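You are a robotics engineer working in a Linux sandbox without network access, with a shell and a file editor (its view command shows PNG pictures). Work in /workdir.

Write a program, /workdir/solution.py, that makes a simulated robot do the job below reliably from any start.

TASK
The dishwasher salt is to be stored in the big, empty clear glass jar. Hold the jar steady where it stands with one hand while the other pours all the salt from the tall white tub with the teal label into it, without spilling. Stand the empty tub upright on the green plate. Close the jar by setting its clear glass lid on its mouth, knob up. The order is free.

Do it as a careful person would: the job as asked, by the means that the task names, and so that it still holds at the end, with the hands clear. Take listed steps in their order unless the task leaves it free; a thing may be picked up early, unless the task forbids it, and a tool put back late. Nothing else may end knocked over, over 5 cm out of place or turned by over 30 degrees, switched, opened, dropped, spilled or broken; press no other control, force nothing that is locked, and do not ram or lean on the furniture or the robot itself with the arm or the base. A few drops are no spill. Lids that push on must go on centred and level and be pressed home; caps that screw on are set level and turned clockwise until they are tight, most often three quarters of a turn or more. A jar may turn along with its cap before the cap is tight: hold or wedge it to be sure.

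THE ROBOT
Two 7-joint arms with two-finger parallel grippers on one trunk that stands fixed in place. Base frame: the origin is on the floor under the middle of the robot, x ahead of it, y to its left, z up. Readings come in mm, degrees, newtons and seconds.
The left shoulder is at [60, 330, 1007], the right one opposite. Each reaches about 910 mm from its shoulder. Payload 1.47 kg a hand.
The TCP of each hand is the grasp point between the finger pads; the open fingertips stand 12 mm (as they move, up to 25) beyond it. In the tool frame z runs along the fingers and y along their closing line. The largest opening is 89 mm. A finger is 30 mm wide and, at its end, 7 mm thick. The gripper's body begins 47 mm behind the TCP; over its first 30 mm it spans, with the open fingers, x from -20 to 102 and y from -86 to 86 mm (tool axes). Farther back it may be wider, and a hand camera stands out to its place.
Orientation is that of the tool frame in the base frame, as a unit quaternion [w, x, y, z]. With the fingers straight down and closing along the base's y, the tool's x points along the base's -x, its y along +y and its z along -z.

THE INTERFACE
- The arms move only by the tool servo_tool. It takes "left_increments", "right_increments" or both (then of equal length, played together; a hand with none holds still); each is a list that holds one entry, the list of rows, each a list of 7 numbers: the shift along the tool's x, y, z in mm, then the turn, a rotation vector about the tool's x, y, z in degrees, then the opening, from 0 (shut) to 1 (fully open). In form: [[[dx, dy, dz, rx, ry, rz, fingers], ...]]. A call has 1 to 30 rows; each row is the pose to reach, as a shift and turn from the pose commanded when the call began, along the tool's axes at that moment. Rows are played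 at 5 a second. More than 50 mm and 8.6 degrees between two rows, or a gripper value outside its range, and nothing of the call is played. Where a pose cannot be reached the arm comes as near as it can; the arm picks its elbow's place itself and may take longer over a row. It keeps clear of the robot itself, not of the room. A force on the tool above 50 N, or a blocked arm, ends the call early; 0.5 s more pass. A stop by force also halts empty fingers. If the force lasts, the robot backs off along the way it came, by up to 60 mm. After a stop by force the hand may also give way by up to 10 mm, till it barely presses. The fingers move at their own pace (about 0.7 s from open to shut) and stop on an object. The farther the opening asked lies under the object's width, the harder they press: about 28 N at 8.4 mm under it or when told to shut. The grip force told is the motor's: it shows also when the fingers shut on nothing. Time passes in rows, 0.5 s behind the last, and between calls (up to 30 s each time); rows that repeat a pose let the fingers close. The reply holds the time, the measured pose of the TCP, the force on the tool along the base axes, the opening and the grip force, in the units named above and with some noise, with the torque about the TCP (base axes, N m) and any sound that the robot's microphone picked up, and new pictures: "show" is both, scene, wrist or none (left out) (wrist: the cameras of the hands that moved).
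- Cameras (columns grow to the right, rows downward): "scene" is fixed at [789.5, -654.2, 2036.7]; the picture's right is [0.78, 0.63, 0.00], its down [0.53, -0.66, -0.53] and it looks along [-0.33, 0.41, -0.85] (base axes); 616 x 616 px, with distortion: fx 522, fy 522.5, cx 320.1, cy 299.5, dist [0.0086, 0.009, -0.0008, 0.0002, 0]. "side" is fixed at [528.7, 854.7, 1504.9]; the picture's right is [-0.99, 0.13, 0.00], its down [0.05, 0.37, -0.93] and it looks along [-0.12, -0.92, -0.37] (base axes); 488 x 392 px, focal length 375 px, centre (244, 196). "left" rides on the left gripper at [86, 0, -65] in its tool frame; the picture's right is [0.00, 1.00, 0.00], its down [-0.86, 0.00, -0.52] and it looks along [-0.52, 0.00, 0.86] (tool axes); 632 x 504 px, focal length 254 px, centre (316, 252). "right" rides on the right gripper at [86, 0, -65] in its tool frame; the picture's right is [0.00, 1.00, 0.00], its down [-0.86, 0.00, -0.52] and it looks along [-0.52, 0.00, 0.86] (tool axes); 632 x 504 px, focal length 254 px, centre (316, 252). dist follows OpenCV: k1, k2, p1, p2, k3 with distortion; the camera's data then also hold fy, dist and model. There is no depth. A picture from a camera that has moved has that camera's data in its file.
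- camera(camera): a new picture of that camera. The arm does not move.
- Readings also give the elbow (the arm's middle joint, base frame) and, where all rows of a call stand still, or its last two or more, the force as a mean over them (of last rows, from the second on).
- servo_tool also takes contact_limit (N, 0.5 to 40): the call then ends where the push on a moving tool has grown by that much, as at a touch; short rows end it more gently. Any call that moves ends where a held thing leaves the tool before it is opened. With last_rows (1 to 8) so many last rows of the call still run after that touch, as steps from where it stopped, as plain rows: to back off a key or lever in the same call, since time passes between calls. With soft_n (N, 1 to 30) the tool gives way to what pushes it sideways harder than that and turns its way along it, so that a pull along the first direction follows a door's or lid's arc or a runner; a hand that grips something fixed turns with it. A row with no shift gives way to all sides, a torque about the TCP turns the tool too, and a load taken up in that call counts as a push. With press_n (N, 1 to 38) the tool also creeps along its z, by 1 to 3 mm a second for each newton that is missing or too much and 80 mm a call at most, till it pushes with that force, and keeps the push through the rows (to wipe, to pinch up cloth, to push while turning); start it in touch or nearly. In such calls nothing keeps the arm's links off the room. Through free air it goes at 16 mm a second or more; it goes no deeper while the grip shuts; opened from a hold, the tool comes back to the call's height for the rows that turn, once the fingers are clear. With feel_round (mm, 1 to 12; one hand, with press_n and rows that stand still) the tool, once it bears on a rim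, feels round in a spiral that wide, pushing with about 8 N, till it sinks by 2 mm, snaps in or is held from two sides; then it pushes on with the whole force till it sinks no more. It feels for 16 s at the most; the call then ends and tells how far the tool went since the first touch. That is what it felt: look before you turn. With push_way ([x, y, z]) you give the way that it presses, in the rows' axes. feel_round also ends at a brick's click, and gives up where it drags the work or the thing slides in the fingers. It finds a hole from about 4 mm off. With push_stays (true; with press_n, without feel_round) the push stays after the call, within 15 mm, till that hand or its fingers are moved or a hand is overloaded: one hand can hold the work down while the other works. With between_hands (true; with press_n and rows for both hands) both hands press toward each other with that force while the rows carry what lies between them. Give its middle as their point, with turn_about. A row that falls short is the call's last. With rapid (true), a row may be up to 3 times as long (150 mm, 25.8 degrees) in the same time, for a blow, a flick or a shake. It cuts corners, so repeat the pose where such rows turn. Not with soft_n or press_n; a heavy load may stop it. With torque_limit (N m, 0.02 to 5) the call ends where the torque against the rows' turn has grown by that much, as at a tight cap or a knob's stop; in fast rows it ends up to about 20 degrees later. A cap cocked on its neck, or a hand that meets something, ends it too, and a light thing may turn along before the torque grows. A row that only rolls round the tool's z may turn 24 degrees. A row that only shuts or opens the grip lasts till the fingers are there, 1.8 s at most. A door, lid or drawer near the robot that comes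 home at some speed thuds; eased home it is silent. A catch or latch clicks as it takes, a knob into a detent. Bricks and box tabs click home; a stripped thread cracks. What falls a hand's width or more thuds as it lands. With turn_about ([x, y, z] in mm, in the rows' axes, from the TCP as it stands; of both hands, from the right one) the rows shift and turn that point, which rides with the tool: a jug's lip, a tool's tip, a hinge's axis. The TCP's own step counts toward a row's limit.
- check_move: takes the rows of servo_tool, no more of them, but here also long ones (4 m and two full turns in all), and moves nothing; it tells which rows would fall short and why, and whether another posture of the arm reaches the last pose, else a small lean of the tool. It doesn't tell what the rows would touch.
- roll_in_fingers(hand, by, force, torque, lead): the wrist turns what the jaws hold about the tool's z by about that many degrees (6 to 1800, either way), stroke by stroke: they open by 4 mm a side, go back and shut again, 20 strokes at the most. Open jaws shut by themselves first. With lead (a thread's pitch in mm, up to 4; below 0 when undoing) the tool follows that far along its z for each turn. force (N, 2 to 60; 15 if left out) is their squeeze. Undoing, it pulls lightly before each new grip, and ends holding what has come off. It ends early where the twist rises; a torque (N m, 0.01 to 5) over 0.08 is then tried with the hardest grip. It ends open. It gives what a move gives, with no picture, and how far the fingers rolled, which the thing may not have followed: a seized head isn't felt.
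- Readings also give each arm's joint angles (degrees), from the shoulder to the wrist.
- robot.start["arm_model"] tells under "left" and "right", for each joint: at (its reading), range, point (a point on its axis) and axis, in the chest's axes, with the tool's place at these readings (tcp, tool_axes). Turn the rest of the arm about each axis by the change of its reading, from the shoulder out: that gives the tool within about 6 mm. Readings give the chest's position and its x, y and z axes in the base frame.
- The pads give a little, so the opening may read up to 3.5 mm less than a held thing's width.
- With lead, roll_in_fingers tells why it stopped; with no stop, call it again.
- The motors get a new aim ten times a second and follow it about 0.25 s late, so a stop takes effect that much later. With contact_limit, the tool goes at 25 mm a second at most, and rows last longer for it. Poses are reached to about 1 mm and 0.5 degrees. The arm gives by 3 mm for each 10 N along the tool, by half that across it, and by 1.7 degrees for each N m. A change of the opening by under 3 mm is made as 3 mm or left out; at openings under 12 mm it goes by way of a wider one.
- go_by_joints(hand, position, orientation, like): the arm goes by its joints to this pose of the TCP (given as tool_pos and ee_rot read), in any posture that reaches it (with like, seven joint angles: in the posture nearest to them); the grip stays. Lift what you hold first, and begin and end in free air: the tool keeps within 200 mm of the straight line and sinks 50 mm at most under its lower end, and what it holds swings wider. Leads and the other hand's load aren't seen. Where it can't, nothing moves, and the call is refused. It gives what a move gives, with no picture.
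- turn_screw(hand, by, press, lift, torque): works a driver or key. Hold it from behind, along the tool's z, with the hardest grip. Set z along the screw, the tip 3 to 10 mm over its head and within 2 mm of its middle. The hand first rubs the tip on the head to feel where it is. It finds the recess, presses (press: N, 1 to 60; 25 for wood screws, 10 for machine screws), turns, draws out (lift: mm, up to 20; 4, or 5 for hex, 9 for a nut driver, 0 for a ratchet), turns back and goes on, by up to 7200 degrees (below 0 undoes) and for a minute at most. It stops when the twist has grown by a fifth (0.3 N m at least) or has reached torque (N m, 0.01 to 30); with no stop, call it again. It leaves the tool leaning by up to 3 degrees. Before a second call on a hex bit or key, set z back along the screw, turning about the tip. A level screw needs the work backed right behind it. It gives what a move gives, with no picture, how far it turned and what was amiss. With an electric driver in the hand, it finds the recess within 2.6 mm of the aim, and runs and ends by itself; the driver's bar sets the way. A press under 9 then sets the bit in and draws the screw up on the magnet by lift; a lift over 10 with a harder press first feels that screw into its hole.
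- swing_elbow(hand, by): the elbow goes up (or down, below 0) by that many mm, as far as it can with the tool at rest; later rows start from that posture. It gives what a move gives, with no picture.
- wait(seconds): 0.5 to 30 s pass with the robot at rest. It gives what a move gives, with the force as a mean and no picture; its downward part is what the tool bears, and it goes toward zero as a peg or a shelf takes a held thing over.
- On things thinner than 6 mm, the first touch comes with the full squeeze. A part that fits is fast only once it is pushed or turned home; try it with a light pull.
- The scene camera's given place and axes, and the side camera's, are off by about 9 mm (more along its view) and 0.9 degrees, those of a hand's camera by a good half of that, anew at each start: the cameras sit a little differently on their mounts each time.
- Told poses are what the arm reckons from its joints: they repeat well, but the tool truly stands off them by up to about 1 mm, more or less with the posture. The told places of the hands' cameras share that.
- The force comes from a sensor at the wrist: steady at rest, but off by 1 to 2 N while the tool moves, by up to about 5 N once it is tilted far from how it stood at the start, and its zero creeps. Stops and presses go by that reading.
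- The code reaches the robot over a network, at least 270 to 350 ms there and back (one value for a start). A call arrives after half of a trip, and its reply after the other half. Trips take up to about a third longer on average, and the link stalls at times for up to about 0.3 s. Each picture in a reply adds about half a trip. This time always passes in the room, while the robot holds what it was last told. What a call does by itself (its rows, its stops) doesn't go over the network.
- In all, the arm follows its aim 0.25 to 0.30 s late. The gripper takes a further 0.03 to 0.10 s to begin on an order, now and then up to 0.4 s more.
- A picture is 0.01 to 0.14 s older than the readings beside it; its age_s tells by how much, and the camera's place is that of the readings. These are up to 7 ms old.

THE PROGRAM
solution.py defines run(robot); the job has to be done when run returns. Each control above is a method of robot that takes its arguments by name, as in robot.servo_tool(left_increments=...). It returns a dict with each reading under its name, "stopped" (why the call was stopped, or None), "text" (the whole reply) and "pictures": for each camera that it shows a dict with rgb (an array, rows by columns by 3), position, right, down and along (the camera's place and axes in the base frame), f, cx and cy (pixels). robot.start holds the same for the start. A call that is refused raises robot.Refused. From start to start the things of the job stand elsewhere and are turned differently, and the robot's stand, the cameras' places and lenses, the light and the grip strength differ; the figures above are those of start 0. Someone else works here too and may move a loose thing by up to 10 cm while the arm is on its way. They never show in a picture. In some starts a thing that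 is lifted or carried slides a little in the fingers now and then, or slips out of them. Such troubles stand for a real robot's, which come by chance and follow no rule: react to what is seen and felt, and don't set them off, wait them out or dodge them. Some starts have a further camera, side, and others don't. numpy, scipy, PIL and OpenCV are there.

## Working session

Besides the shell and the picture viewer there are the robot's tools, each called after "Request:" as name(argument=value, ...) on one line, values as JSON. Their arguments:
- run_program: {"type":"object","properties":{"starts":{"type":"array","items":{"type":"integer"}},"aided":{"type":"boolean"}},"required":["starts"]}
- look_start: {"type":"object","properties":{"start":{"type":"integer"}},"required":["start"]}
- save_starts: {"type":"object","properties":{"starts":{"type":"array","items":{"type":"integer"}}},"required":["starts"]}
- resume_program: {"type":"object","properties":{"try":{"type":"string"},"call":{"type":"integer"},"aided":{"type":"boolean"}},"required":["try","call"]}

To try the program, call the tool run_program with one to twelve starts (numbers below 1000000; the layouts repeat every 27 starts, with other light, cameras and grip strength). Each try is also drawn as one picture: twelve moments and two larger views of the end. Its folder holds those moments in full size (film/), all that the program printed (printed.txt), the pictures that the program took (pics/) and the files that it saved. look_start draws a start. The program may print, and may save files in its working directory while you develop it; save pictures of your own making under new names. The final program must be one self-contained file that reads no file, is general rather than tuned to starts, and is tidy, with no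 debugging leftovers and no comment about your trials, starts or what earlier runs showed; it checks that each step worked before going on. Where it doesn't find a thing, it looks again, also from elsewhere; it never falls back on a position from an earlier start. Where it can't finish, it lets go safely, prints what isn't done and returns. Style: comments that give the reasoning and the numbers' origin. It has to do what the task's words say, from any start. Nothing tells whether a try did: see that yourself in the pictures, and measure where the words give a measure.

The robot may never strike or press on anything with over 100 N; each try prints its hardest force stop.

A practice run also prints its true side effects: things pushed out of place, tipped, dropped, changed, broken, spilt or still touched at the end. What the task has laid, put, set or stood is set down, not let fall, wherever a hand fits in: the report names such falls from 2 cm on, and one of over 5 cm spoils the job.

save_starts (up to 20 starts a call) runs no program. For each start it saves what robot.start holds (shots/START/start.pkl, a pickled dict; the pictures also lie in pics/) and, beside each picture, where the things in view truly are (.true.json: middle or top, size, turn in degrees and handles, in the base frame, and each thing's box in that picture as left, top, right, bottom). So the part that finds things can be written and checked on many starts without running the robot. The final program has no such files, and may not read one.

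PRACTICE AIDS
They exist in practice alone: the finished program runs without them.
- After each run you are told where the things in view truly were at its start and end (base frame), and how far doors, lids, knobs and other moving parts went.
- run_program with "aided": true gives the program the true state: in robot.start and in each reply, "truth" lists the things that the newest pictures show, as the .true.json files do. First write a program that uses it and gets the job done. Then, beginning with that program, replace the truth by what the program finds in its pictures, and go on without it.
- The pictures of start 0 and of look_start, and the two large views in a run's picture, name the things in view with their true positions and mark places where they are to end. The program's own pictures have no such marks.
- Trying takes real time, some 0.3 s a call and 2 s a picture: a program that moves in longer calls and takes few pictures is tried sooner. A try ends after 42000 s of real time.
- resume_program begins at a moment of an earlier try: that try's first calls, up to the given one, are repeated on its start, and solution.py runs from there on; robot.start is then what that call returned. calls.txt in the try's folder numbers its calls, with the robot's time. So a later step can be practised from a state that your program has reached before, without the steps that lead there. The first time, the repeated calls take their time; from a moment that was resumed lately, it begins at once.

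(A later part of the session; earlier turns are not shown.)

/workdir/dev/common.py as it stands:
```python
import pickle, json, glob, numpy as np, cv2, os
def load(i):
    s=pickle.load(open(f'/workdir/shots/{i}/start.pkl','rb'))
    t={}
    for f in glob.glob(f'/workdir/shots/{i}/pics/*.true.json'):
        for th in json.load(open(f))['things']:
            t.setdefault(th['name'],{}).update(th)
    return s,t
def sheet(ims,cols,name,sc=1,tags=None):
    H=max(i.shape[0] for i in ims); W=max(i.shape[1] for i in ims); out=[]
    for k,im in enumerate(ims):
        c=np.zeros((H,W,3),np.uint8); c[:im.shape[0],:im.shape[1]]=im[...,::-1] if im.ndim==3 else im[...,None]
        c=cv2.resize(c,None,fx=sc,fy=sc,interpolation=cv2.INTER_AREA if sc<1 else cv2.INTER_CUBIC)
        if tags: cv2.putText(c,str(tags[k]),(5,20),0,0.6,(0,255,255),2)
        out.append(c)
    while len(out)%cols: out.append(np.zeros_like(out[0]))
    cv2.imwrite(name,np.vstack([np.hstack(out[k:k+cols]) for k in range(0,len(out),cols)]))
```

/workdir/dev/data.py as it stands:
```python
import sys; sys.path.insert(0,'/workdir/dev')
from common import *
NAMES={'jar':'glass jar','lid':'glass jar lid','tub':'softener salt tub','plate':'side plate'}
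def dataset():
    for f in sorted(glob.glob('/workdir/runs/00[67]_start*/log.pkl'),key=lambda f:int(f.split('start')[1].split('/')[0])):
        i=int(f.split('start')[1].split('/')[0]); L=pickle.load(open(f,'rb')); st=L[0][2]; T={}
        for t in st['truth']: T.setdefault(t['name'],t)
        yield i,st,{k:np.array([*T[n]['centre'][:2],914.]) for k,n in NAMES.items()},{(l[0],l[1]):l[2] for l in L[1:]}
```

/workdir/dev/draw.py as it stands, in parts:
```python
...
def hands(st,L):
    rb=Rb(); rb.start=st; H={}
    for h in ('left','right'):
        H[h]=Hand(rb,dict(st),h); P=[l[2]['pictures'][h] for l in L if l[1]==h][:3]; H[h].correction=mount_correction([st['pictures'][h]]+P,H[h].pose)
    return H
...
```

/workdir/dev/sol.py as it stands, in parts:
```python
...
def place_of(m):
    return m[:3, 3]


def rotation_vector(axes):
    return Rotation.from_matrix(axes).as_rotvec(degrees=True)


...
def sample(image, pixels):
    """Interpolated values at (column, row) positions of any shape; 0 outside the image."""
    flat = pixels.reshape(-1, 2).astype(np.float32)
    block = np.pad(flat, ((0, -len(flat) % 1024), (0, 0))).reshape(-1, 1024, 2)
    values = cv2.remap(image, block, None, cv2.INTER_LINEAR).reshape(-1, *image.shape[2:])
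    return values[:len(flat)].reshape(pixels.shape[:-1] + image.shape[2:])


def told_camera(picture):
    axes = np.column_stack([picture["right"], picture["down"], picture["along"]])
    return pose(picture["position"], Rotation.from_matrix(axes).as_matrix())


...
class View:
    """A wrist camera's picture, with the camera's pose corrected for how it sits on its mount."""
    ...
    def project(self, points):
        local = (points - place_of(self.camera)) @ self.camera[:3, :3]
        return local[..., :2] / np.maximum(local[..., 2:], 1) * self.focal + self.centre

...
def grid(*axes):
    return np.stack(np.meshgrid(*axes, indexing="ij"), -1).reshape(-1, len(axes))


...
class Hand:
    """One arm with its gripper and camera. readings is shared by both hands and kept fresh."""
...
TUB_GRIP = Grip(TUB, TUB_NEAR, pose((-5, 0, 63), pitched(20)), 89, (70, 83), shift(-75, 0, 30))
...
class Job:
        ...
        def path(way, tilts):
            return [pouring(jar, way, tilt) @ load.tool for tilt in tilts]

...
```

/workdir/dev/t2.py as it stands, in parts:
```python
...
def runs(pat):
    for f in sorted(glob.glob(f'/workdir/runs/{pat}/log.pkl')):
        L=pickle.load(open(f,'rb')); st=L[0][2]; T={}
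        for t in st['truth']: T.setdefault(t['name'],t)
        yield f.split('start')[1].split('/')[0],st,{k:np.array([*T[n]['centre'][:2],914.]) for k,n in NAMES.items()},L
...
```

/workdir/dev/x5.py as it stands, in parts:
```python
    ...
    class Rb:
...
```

```bash
cd /workdir; ls runs/009_start20 runs/009_start20/film; cat runs/009_start20/out.txt | cut -c1-220; cat dev/t2.py dev/t4.py dev/draw.py
```

```text
runs/009_start20:
calls.txt
film
film.png
log.pkl
out.txt
pics
printed.txt
solution.py

runs/009_start20/film:
00_0s.png
01_11s.png
02_26s.png
03_46s.png
04_61s.png
05_74s.png
06_89s.png
07_106s.png
08_119s.png
09_143s.png
10_161s.png
11_179s.png
1 servo_tool left 1.6 [433.8, 329.9, 1229.6] F [0.0, 0.1, 0.0] w 88.9 0.0 q [94, -36, -53, 83, -32, 117, -149] play<fingers<survey 
2 go_by_joints left 5.9 [525.6, 289.7, 1294.7] F [0.4, -0.6, -0.1] w 88.9 0.0 q [63, -21, -40, 87, -23, 83, 20] go_by_joints<survey 
3 servo_tool left 7.0 [524.9, 290.4, 1294.9] F [0.2, -0.2, -0.1] w 88.9 0.1 q [64, -21, -40, 86, -24, 83, 20] play<move<survey 
4 camera left 1 picture<survey
5 servo_tool left 9.2 [499.2, 200.0, 1200.1] F [0.5, 0.1, 0.0] w 88.9 0.0 q [64, -26, -30, 109, -30, 71, 37] play<move<survey 
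6 camera left 2 picture<survey
7 servo_tool left 11.3 [526.2, 110.6, 1286.2] F [0.2, 0.3, -0.2] w 88.9 0.1 q [66, -3, -32, 76, -17, 83, 32] play<move<survey 
8 camera left 3 picture<survey
9 servo_tool left 13.8 [524.6, 289.5, 1294.7] F [0.2, -0.2, 0.1] w 88.9 0.1 q [61, -21, -38, 87, -23, 82, 20] play<move<survey 
10 servo_tool right 16.2 [326.9, -330.1, 1229.4] F [0.0, -0.1, 0.2] w 88.9 0.1 q [80, -48, -32, 98, -28, 122, -138] play<fingers<survey 
11 go_by_joints right 20.9 [525.1, -290.2, 1294.8] F [0.3, 0.6, -0.8] w 88.9 0.0 q [-83, 37, 131, 84, -48, 95, 34] go_by_joints<survey 
12 camera right 4 picture<survey
13 servo_tool right 23.1 [499.9, -200.4, 1200.0] F [0.0, 0.7, -0.5] w 88.9 0.1 q [-85, 40, 135, 107, -49, 84, 50] play<move<survey 
14 camera right 5 picture<survey
15 servo_tool right 26.1 [526.7, -111.2, 1283.7] F [0.2, 0.8, -0.5] w 88.9 0.0 q [-62, 13, 109, 76, -32, 87, 40] play<move<survey 
16 camera right 6 picture<survey
17 servo_tool right 29.3 [524.2, -286.9, 1295.4] F [0.3, 0.7, -0.8] w 88.9 0.1 q [-84, 36, 131, 84, -47, 95, 34] play<move<survey 
18 servo_tool right 31.1 [524.9, -291.3, 1294.8] F [0.6, 1.0, -0.5] w 88.9 0.1 q [-84, 36, 131, 84, -47, 95, 33] play<move<survey 
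     fit [-84.3  34.8] 0.48
     locate jar [565.7  34.8 914. ]
     fit [ 115.2 -246. ] 0.79
     locate tub [ 765.2 -246.   914. ]
     fit [ -92.3 -284. ] 0.82
     locate green plate [ 557.7 -284.   914. ]
     fit [ 36.  280.5] 0.62
     locate lid [686.  280.5 914. ]
19 servo_tool left 39.3 [530.9, 55.0, 1224.6] F [0.4, 0.1, 0.1] w 30.8 0.0 q [73, -10, -38, 95, -9, 62, 6] play<move<approach<hold_jar<pour 
20 servo_tool left 40.3 [530.2, 54.7, 1224.1] F [0.1, 0.0, 0.1] w 30.8 0.2 q [73, -10, -38, 95, -9, 62, 6] play<move<approach<hold_jar<pour 
21 camera left 7 picture<look<track<approach<hold_jar<pour
     fit [ 0.  -1.6] 0.72
     locate jar [565.7  33.2 914. ]
22 servo_tool left 43.1 [568.9, 136.4, 1174.2] F [0.0, -0.1, -0.3] w 30.8 0.0 q [77, -9, -64, 100, 30, 64, -9] play<move<approach<hold_jar<pour 
23 camera left 8 picture<look<track<approach<hold_jar<pour
     fit [-0.8  0.8] 0.36
     locate jar [564.9  34.  914. ]
24 servo_tool left 46.5 [580.4, 105.5, 1137.8] F [0.1, -0.1, -0.2] w 30.8 0.1 q [79, -2, -66, 103, 39, 60, -15] play<feel<hold_jar<pour 
25 servo_tool left 48.6 [580.7, 105.3, 1139.7] F [-0.3, -0.8, 3.2] w 11.2 27.8 q [79, -2, -66, 102, 38, 60, -14] play<fingers<hold_jar<pour 
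26 servo_tool right 51.0 [684.7, -255.8, 1223.8] F [0.3, 1.5, -1.6] w 88.9 0.0 q [-81, 43, 108, 110, -96, 32, 61] play<move<approach<take<pour 
27 servo_tool right 52.1 [687.1, -256.0, 1223.8] F [0.8, 1.4, -1.8] w 88.9 0.0 q [-80, 43, 107, 109, -96, 33, 62] play<move<approach<take<pour 
28 camera right 9 picture<look<track<approach<take<pour
     fit [2.  0.6] 0.67
     locate tub [ 767.2 -245.4  914. ]
29 servo_tool right 55.4 [687.4, -253.9, 1007.7] F [0.8, 1.9, -2.1] w 88.9 0.0 q [-73, 55, 89, 123, -142, 36, 94] play<move<approach<take<pour 
30 camera right 10 picture<look<track<approach<take<pour
     fit [-1.4 -0.2] 0.69
     locate tub [ 765.8 -245.6  914. ]
31 servo_tool right 60.8 [760.4, -246.5, 976.2] F [0.3, 1.8, -2.2] w 88.9 0.1 q [-58, 63, 79, 107, -145, 34, 91] play<feel<take<pour 
32 camera right 11 picture<look<take<pour
     fit [-0.2  1. ] 0.62
     locate tub [ 765.6 -244.6  914. ]
33 servo_tool right 63.2 [760.5, -246.0, 976.8] F [1.2, 2.2, 0.9] w 74.9 28.1 q [-58, 63, 79, 107, -146, 34, 91] play<fingers<take<pour 
34 camera right 12 picture<look<watch<take<pour
     fit [ 1.4  1.2 -2.  -1.5] 0.78
35 servo_tool right 65.6 [760.5, -246.0, 1006.5] F [0.5, 1.8, -4.4] w 74.9 27.5 q [-59, 60, 81, 106, -140, 33, 89] play<move<take<pour 
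36 camera right 13 picture<look<watch<take<pour
     fit [-0.4 -0.1  0.  -1.3] 0.82
37 servo_tool right 69.5 [761.1, -245.3, 1223.5] F [0.4, 1.7, -4.7] w 74.9 27.6 q [-60, 46, 93, 93, -97, 33, 57] play<move<take<pour 
38 camera right 14 picture<look<watch<take<pour
     fit [-0.3  0.3 -0.4 -0.2] 0.78
39 servo_tool right 74.1 [584.7, -28.6, 1219.5] F [0.2, 1.8, -4.4] w 74.9 27.8 q [-60, 54, 111, 113, -79, 29, 32] play<move<pour 
40 camera right 15 picture<look<watch<pour
     fit [ 0.1 -1.2  0.1 -0.1] 0.78
41 servo_tool right 77.8 [597.1, -57.3, 1193.4] F [0.4, 1.5, -4.3] w 74.9 26.6 q [-65, 43, 113, 113, -84, 42, 11] play<move<pour 
42 camera right 16 picture<look<watch<pour
     fit [0.  0.  0.4 0.4] 0.83
43 servo_tool right 81.5 [597.7, -57.9, 1192.2] F [0.4, 1.8, -4.7] w 74.9 27.1 q [-67, 32, 114, 114, -92, 48, 1] play<move<pour 
44 camera right 17 picture<look<watch<pour
     fit [ 0.9  0.3 -0.4  0.4] 0.82
45 servo_tool right 89.1 [583.7, -26.1, 1220.4] F [0.2, 2.0, -3.2] w 74.9 26.7 q [-67, 15, 118, 114, -105, 58, -15] play<move<pour 
46 servo_tool right 93.6 [572.8, -3.9, 1239.5] F [0.1, 2.1, -2.8] w 74.9 25.9 q [-67, 10, 119, 114, -112, 62, -25] play<move<pour 
47 servo_tool right 99.8 [584.2, -28.9, 1219.3] F [0.2, 1.9, -2.2] w 74.9 26.2 q [-61, 54, 110, 113, -80, 28, 34] play<move<pour 
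48 camera right 18 picture<look<watch<pour
     fit [-1.8  0.3  0.3 -1.9] 0.72
49 servo_tool left 102.5 [579.6, 105.3, 1137.9] F [0.0, -0.1, 0.1] w 30.4 0.0 q [78, -2, -66, 103, 38, 60, -14] play<fingers<let_go<stand_tub 
50 servo_tool left 104.6 [566.4, 142.7, 1182.9] F [0.1, 0.0, -0.3] w 30.4 0.1 q [78, -11, -64, 100, 28, 64, -8] play<move<let_go<stand_tub 
51 servo_tool left 105.9 [566.3, 143.0, 1222.9] F [-0.3, -0.2, -0.1] w 30.4 0.0 q [79, -8, -67, 92, 30, 71, -6] play<move<rise<let_go<stand_tub 
52 servo_tool right 107.0 [584.0, -29.0, 1223.5] F [0.1, 1.8, -2.6] w 74.9 26.2 q [-60, 54, 111, 113, -80, 28, 33] play<move<rise<stand_tub 
53 servo_tool right 111.6 [549.2, -284.7, 1025.2] F [0.1, 1.6, -2.1] w 74.9 26.3 q [-105, 62, 111, 150, -128, 40, 84] play<move<stand_tub 
54 camera left 19 picture<look<stand_tub
     fit [-2.8 -3.5] 0.66
     locate green plate [ 554.9 -287.5  914. ]
55 servo_tool right 113.2 [547.8, -285.4, 1010.2] F [0.0, 1.6, -2.0] w 74.9 26.0 q [-104, 63, 109, 151, -132, 40, 86] play<move<lower<stand_tub 
56 camera right 20 picture<look<watch<lower<stand_tub
     fit [ 1.4 -0.2 -0.2  1.3] 0.83
57 servo_tool right 115.1 [547.7, -285.4, 1007.9] F [-0.4, 1.4, -2.6] w 74.9 25.9 q [-104, 64, 108, 151, -134, 41, 87] play<move<lower<stand_tub 
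58 servo_tool right 118.7 [548.2, -285.6, 985.2] F [0.2, 1.6, -1.4] w 75.2 25.8 q [-102, 65, 104, 152, -140, 42, 89] play<feel<lower<stand_tub stopped in row 14 (right hand): the force on the tool changed by as much as w
59 servo_tool right 120.1 [548.1, -285.6, 985.2] F [0.0, 1.4, -1.5] w 75.2 26.0 q [-102, 65, 104, 152, -140, 42, 89] play<feel<lower<stand_tub stopped in row 3 (right hand): the force on the tool changed by as much as wa
60 servo_tool right 122.0 [548.1, -285.6, 985.2] F [-0.1, 1.6, -2.1] w 88.9 0.0 q [-102, 65, 104, 152, -140, 42, 90] play<fingers<let_go<stand_tub 
61 servo_tool right 123.8 [492.6, -290.0, 1007.8] F [0.2, 1.2, -1.8] w 88.9 0.0 q [-117, 68, 115, 162, -132, 39, 85] play<move<let_go<stand_tub 
62 servo_tool right 126.5 [493.5, -291.4, 1224.3] F [-0.1, 1.6, -2.3] w 88.9 0.1 q [-116, 65, 143, 141, -82, 46, 55] play<move<rise<let_go<stand_tub 
63 camera right 21 picture<look<stand_tub
     fit [-3.4 -0.4] 0.74
     locate tub [ 554.3 -284.4  920. ]
     fit [1.2 0.3] 0.79
     locate green plate [ 558.9 -283.7  914. ]
64 servo_tool right 129.2 [525.1, -290.4, 1295.4] F [-0.2, 0.8, -0.7] w 88.9 0.2 q [-94, 30, 132, 85, -38, 90, 28] play<move<stand_tub 
65 servo_tool left 131.4 [529.9, 54.4, 1224.2] F [0.1, -0.6, 0.0] w 66.5 0.0 q [75, -10, -40, 95, -9, 62, 6] play<move<approach<close_jar 
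66 camera left 22 picture<look<track<approach<close_jar
     fit [-1.6 -0.6] 0.67
     locate jar [563.3  33.5 914. ]
67 servo_tool left 134.2 [681.7, 281.3, 1224.2] F [0.0, 0.0, -0.3] w 66.5 0.0 q [58, 10, -61, 82, 13, 58, -8] play<move<approach<take<close_jar 
68 servo_tool left 135.3 [680.8, 280.0, 1223.9] F [-0.2, -0.3, -0.2] w 66.5 0.1 q [59, 9, -61, 83, 12, 57, -7] play<move<approach<take<close_jar 
69 camera left 23 picture<look<track<approach<take<close_jar
     fit [ 1.  -0.8] 0.8
     locate lid [687.  279.7 914. ]
70 servo_tool left 138.5 [682.6, 280.0, 1051.5] F [0.3, 0.0, -0.2] w 66.5 0.1 q [58, 9, -56, 111, 15, 30, -10] play<move<approach<take<close_jar 
71 camera left 24 picture<look<track<approach<take<close_jar
     fit [-0.2  0. ] 0.69
     locate lid [686.8 279.7 914. ]
72 servo_tool left 142.9 [681.9, 279.8, 980.2] F [0.2, 0.1, -0.2] w 66.5 0.1 q [53, 15, -49, 116, 28, 20, -20] play<feel<take<close_jar 
73 camera left 25 picture<look<take<close_jar
     fit [0.3 0.3] 0.7
     locate lid [687.1 280.  914. ]
74 servo_tool left 145.5 [682.7, 280.5, 982.8] F [-1.5, 0.2, 3.5] w 37.4 27.7 q [52, 15, -49, 116, 29, 20, -21] play<fingers<take<close_jar 
75 camera left 26 picture<look<watch<take<close_jar
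     fit [ 2.4 -1.   0.5  0.2] 0.67
76 servo_tool left 148.2 [681.7, 280.1, 1010.0] F [-0.1, 0.2, -2.0] w 37.4 28.3 q [55, 12, -52, 115, 23, 24, -16] play<move<take<close_jar 
77 camera left 27 picture<look<watch<take<close_jar
     fit [ 0.2  0.4  0.5 -0.4] 0.65
78 servo_tool left 152.2 [682.2, 278.8, 1224.0] F [0.1, 0.3, -2.6] w 37.4 27.8 q [58, 10, -60, 82, 13, 58, -8] play<move<take<close_jar 
79 camera left 28 picture<look<watch<take<close_jar
     fit [-0.7  0.3  0.1  0.5] 0.46
80 servo_tool left 157.1 [429.0, 36.2, 1240.4] F [0.5, 0.5, -2.4] w 37.4 28.0 q [74, -26, -23, 108, -24, 63, 24] play<move<close_jar 
81 camera left 29 picture<look<watch<close_jar
     fit [-0.1 -1.1  1.5  0.9] 0.32
82 servo_tool left 160.9 [557.9, 36.5, 1241.5] F [0.1, -0.1, -2.0] w 37.4 27.8 q [73, -5, -40, 91, -4, 57, 2] play<move<close_jar 
83 servo_tool left 162.9 [558.8, 38.8, 1217.9] F [0.1, 0.0, -2.2] w 37.4 28.4 q [73, -6, -40, 96, -6, 53, 3] play<move<lower<close_jar 
84 camera left 30 picture<look<watch<lower<close_jar
     fit [ 0.3 -1.4  1.  -1.2] 0.47
85 servo_tool left 165.7 [559.0, 36.4, 1211.4] F [-0.2, -0.1, -2.0] w 37.4 27.9 q [73, -5, -40, 95, -4, 55, 3] play<move<lower<close_jar 
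86 servo_tool left 169.2 [559.1, 38.0, 1191.6] F [-0.1, -0.1, -1.3] w 37.4 28.0 q [72, -6, -39, 99, -6, 51, 4] play<feel<lower<close_jar stopped in row 13 (left hand): the force on the tool changed by as much as was aske
87 servo_tool left 170.6 [559.5, 37.9, 1191.4] F [0.1, -0.1, -1.0] w 37.4 27.9 q [72, -6, -39, 99, -5, 51, 3] play<feel<lower<close_jar stopped in row 3 (left hand): the force on the tool changed by as much as was asked;
lid height 0.5492156194532072
88 servo_tool left 172.7 [559.5, 37.9, 1191.4] F [0.2, 0.0, -0.2] w 66.8 0.1 q [72, -6, -39, 99, -5, 51, 3] play<fingers<let_go<close_jar 
89 servo_tool left 174.8 [529.9, 55.2, 1241.3] F [-0.2, -0.1, 0.0] w 66.8 0.1 q [71, -12, -35, 96, -10, 60, 6] play<move<let_go<close_jar 
90 servo_tool left 175.8 [528.5, 54.4, 1253.3] F [0.4, 0.4, -0.3] w 66.8 0.1 q [71, -7, -37, 88, -6, 67, 4] play<move<close_jar 
91 camera left 31 picture<look<close_jar
     fit [0.6 0.6] 0.56
     locate lid [ 563.9   34.1 1124. ]
92 servo_tool left 178.7 [525.1, 290.2, 1294.2] F [-0.1, -0.2, -0.2] w 66.8 0.2 q [59, -20, -37, 87, -21, 82, 18] play<move<close_jar 
import sys; sys.path.insert(0,'/workdir/dev')
import sol; from sol import *
from data import pickle,glob,NAMES
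import time
np.set_printoptions(precision=2,suppress=True,linewidth=200)
class Rb: pass
SH={'jar':JAR,'lid':LID,'tub':TUB,'plate':PLATE}
def runs(pat):
    for f in sorted(glob.glob(f'/workdir/runs/{pat}/log.pkl')):
        L=pickle.load(open(f,'rb')); st=L[0][2]; T={}
        for t in st['truth']: T.setdefault(t['name'],t)
        yield f.split('start')[1].split('/')[0],st,{k:np.array([*T[n]['centre'][:2],914.]) for k,n in NAMES.items()},L
if __name__=='__main__':
  for FW in (0.5,2.0):
    sol.FW=FW; E=[]
    for i,st,T,L in runs('008*'):
        rb=Rb(); rb.start=st; o=[]
        for h,things in (('left',('lid','jar')),('right',('tub','plate'))):
            P=[l[2]['pictures'][h] for l in L if l[1]==h]
            H=Hand(rb,dict(st),h); t0=time.time(); c=mount_correction([st['pictures'][h]]+P,H.pose); t1=time.time()-t0
            o+=[rotation_vector(c[:3,:3]),[len(t[2]) for t in tie_points(P)]]
            for n in things:
                p=locate([View(P[2 if n=='jar' else 0],c)],SH[n],T[n],(12,12)); e=np.full(2,np.nan) if p is None else (p-T[n])[:2]; o.append(e.round(1)); E.append(e)
        print(i,*o,round(t1,1))
    E=np.array(E).reshape(-1,4,2); print('mean',np.nanmean(E,0).ravel(),'sd',np.nanstd(E,0).ravel())
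import sys; sys.path.insert(0,'/workdir/dev')
from t2 import *
def truth(r):
    T={}
    for t in r.get('truth',[]): T.setdefault(t['name'],t)
    return T
if __name__=='__main__':
  for i,st,T,L in runs(sys.argv[1]):
    rb=Rb(); rb.start=st; H={}
    for h in ('left','right'):
        H[h]=Hand(rb,dict(st),h); P=[l[2]['pictures'][h] for l in L if l[1]==h][:3]; H[h].correction=mount_correction([st['pictures'][h]]+P,H[h].pose)
    print('start',i)
    for k,(tag,h,r,n) in enumerate(L[1:],1):
        if 'watch' not in tag: continue
        v=View(r['pictures'][h],H[h].correction); tool=told_camera(r['pictures'][h])@np.linalg.inv(H[h].mount); g=LID_GRIP if h=='left' else TUB_GRIP
        F=locate_held(v,g.near_shape,tool@np.linalg.inv(g.tool)); t=truth(r).get(NAMES[g.shape.name]); N=tool@np.linalg.inv(g.tool); mid=34 if h=='left' else 65
        rel=None if F is None else np.linalg.inv(N)@F
        print(k,n,h,r['time_s'],'seen',None if F is None else (place_of(rel@shift(z=mid))-Z*mid).round(1),None if F is None else rotation_vector(rel[:3,:3]).round(1)[1],None if F is None else v.match(g.near_shape,F[None]).round(2),'true',None if t is None else ((np.linalg.inv(N)@np.r_[t['centre'],1])[:3]-Z*mid).round(1),t and t['tilt'],r[h+'_gripper_width'],tag.split('watch<')[1])
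import sys; sys.path.insert(0,'/workdir/dev')
from t4 import *
from common import sheet
def hands(st,L):
    rb=Rb(); rb.start=st; H={}
    for h in ('left','right'):
        H[h]=Hand(rb,dict(st),h); P=[l[2]['pictures'][h] for l in L if l[1]==h][:3]; H[h].correction=mount_correction([st['pictures'][h]]+P,H[h].pose)
    return H
def crop(v,F,rings,R=150,sc=2,at=None):
    im=cv2.resize(v.rgb.astype(np.uint8),None,fx=sc,fy=sc,interpolation=cv2.INTER_CUBIC); a=np.linspace(0,2*np.pi,36,endpoint=False)
    for r,z in rings:
        for u in v.project(np.column_stack([r*np.cos(a),r*np.sin(a),z+0*a])@F[:3,:3].T+place_of(F)): cv2.circle(im,tuple(int(round((x+.5)*sc-.5)) for x in u),1,(255,0,0),-1)
    c=(v.project(place_of(F@shift(z=rings[0][1] if at is None else at)))*sc).astype(int); im=np.pad(im,((R*sc*2,)*2,(R*sc*2,)*2,(0,0))); return im[c[1]+R*sc:c[1]+3*R*sc,c[0]+R*sc:c[0]+3*R*sc]
```

View /workdir/start0/pics/000_scene.png

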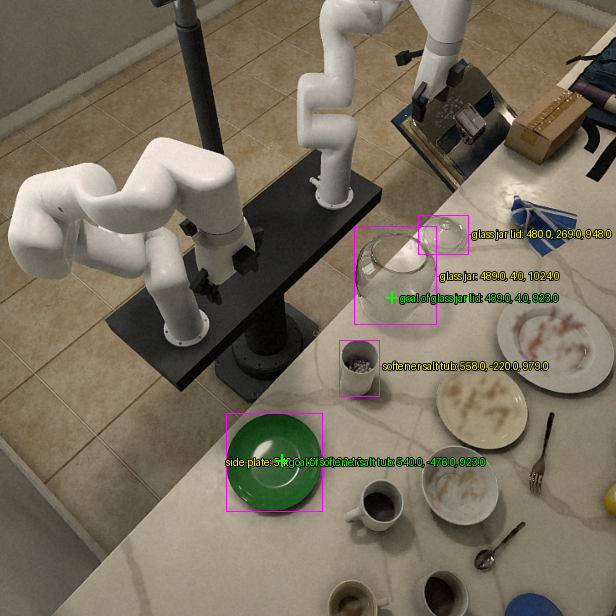

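```bash
cd /workdir; cat > dev/t5.py <<'E'
import sys; sys.path.insert(0,'/workdir/dev')
from draw import *
M=[]
for f in sorted(glob.glob('/workdir/shots/*/start.pkl')):
    st=pickle.load(open(f,'rb')); rb=Rb(); rb.start=st
    for h in ('left','right'):
        H=Hand(rb,dict(st),h); M.append([*place_of(H.mount),*rotation_vector(H.mount[:3,:3]),st['pictures'][h]['f']])
M=np.array(M); print(len(M),M.mean(0),M.std(0),M.min(0),M.max(0),sep='\n')
for i,st,T,L in runs('009*'):
    H=hands(st,L); o=[]
    for k,(tag,h,r,n) in enumerate(L[1:],1):
        if 'watch' in tag and h=='right':
            v=View(r['pictures'][h],H[h].correction); tool=told_camera(r['pictures'][h])@np.linalg.inv(H[h].mount); tub=tool@np.linalg.inv(TUB_GRIP.tool)
            spots = grid(*[np.arange(-27, 28.0)] * 2, [5.0]); spots = spots[np.hypot(spots[:, 0], spots[:, 1]) < 27] @ tub[:3, :3].T + place_of(tub)
            image = np.log(v.grey + 20); grains = cv2.GaussianBlur(image, (0, 0), 2) - cv2.GaussianBlur(image, (0, 0), 6)
            o.append(np.percentile(sample(grains, v.project(spots)), 98))
    print(i,np.round(o,3).tolist())
E
python dev/t5.py; nproc; free -g | head -2; df -h /workdir | tail -1
```

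```text
80
[ 86.31   0.01 -64.89 -24.39 -24.39  87.57 253.5 ]
[0.31 0.31 0.16 0.06 0.07 0.07 0.  ]
[ 85.4   -0.6  -65.25 -24.52 -24.52  87.43 253.5 ]
[ 86.87   0.7  -64.5  -24.25 -24.21  87.72 253.5 ]
14 [0.3319999873638153, 0.33500000834465027, 0.3610000014305115, 0.38100001215934753, 0.3240000009536743, 0.29600000381469727, 0.04600000008940697, 0.050999999046325684]
18 [0.3880000114440918, 0.38199999928474426, 0.42100000381469727, 0.39899998903274536, 0.3149999976158142, 0.27799999713897705, 0.04899999871850014, 0.05700000002980232]
20 [0.38100001215934753, 0.3880000114440918, 0.39399999380111694, 0.3840000033378601, 0.2879999876022339, 0.3149999976158142, 0.04899999871850014, 0.054999999701976776]
21 []
2
               total        used        free      shared  buff/cache   available
Mem:               3           0           3           0           0           3
/dev/vda        252G  2.9G   79G   4% /
```

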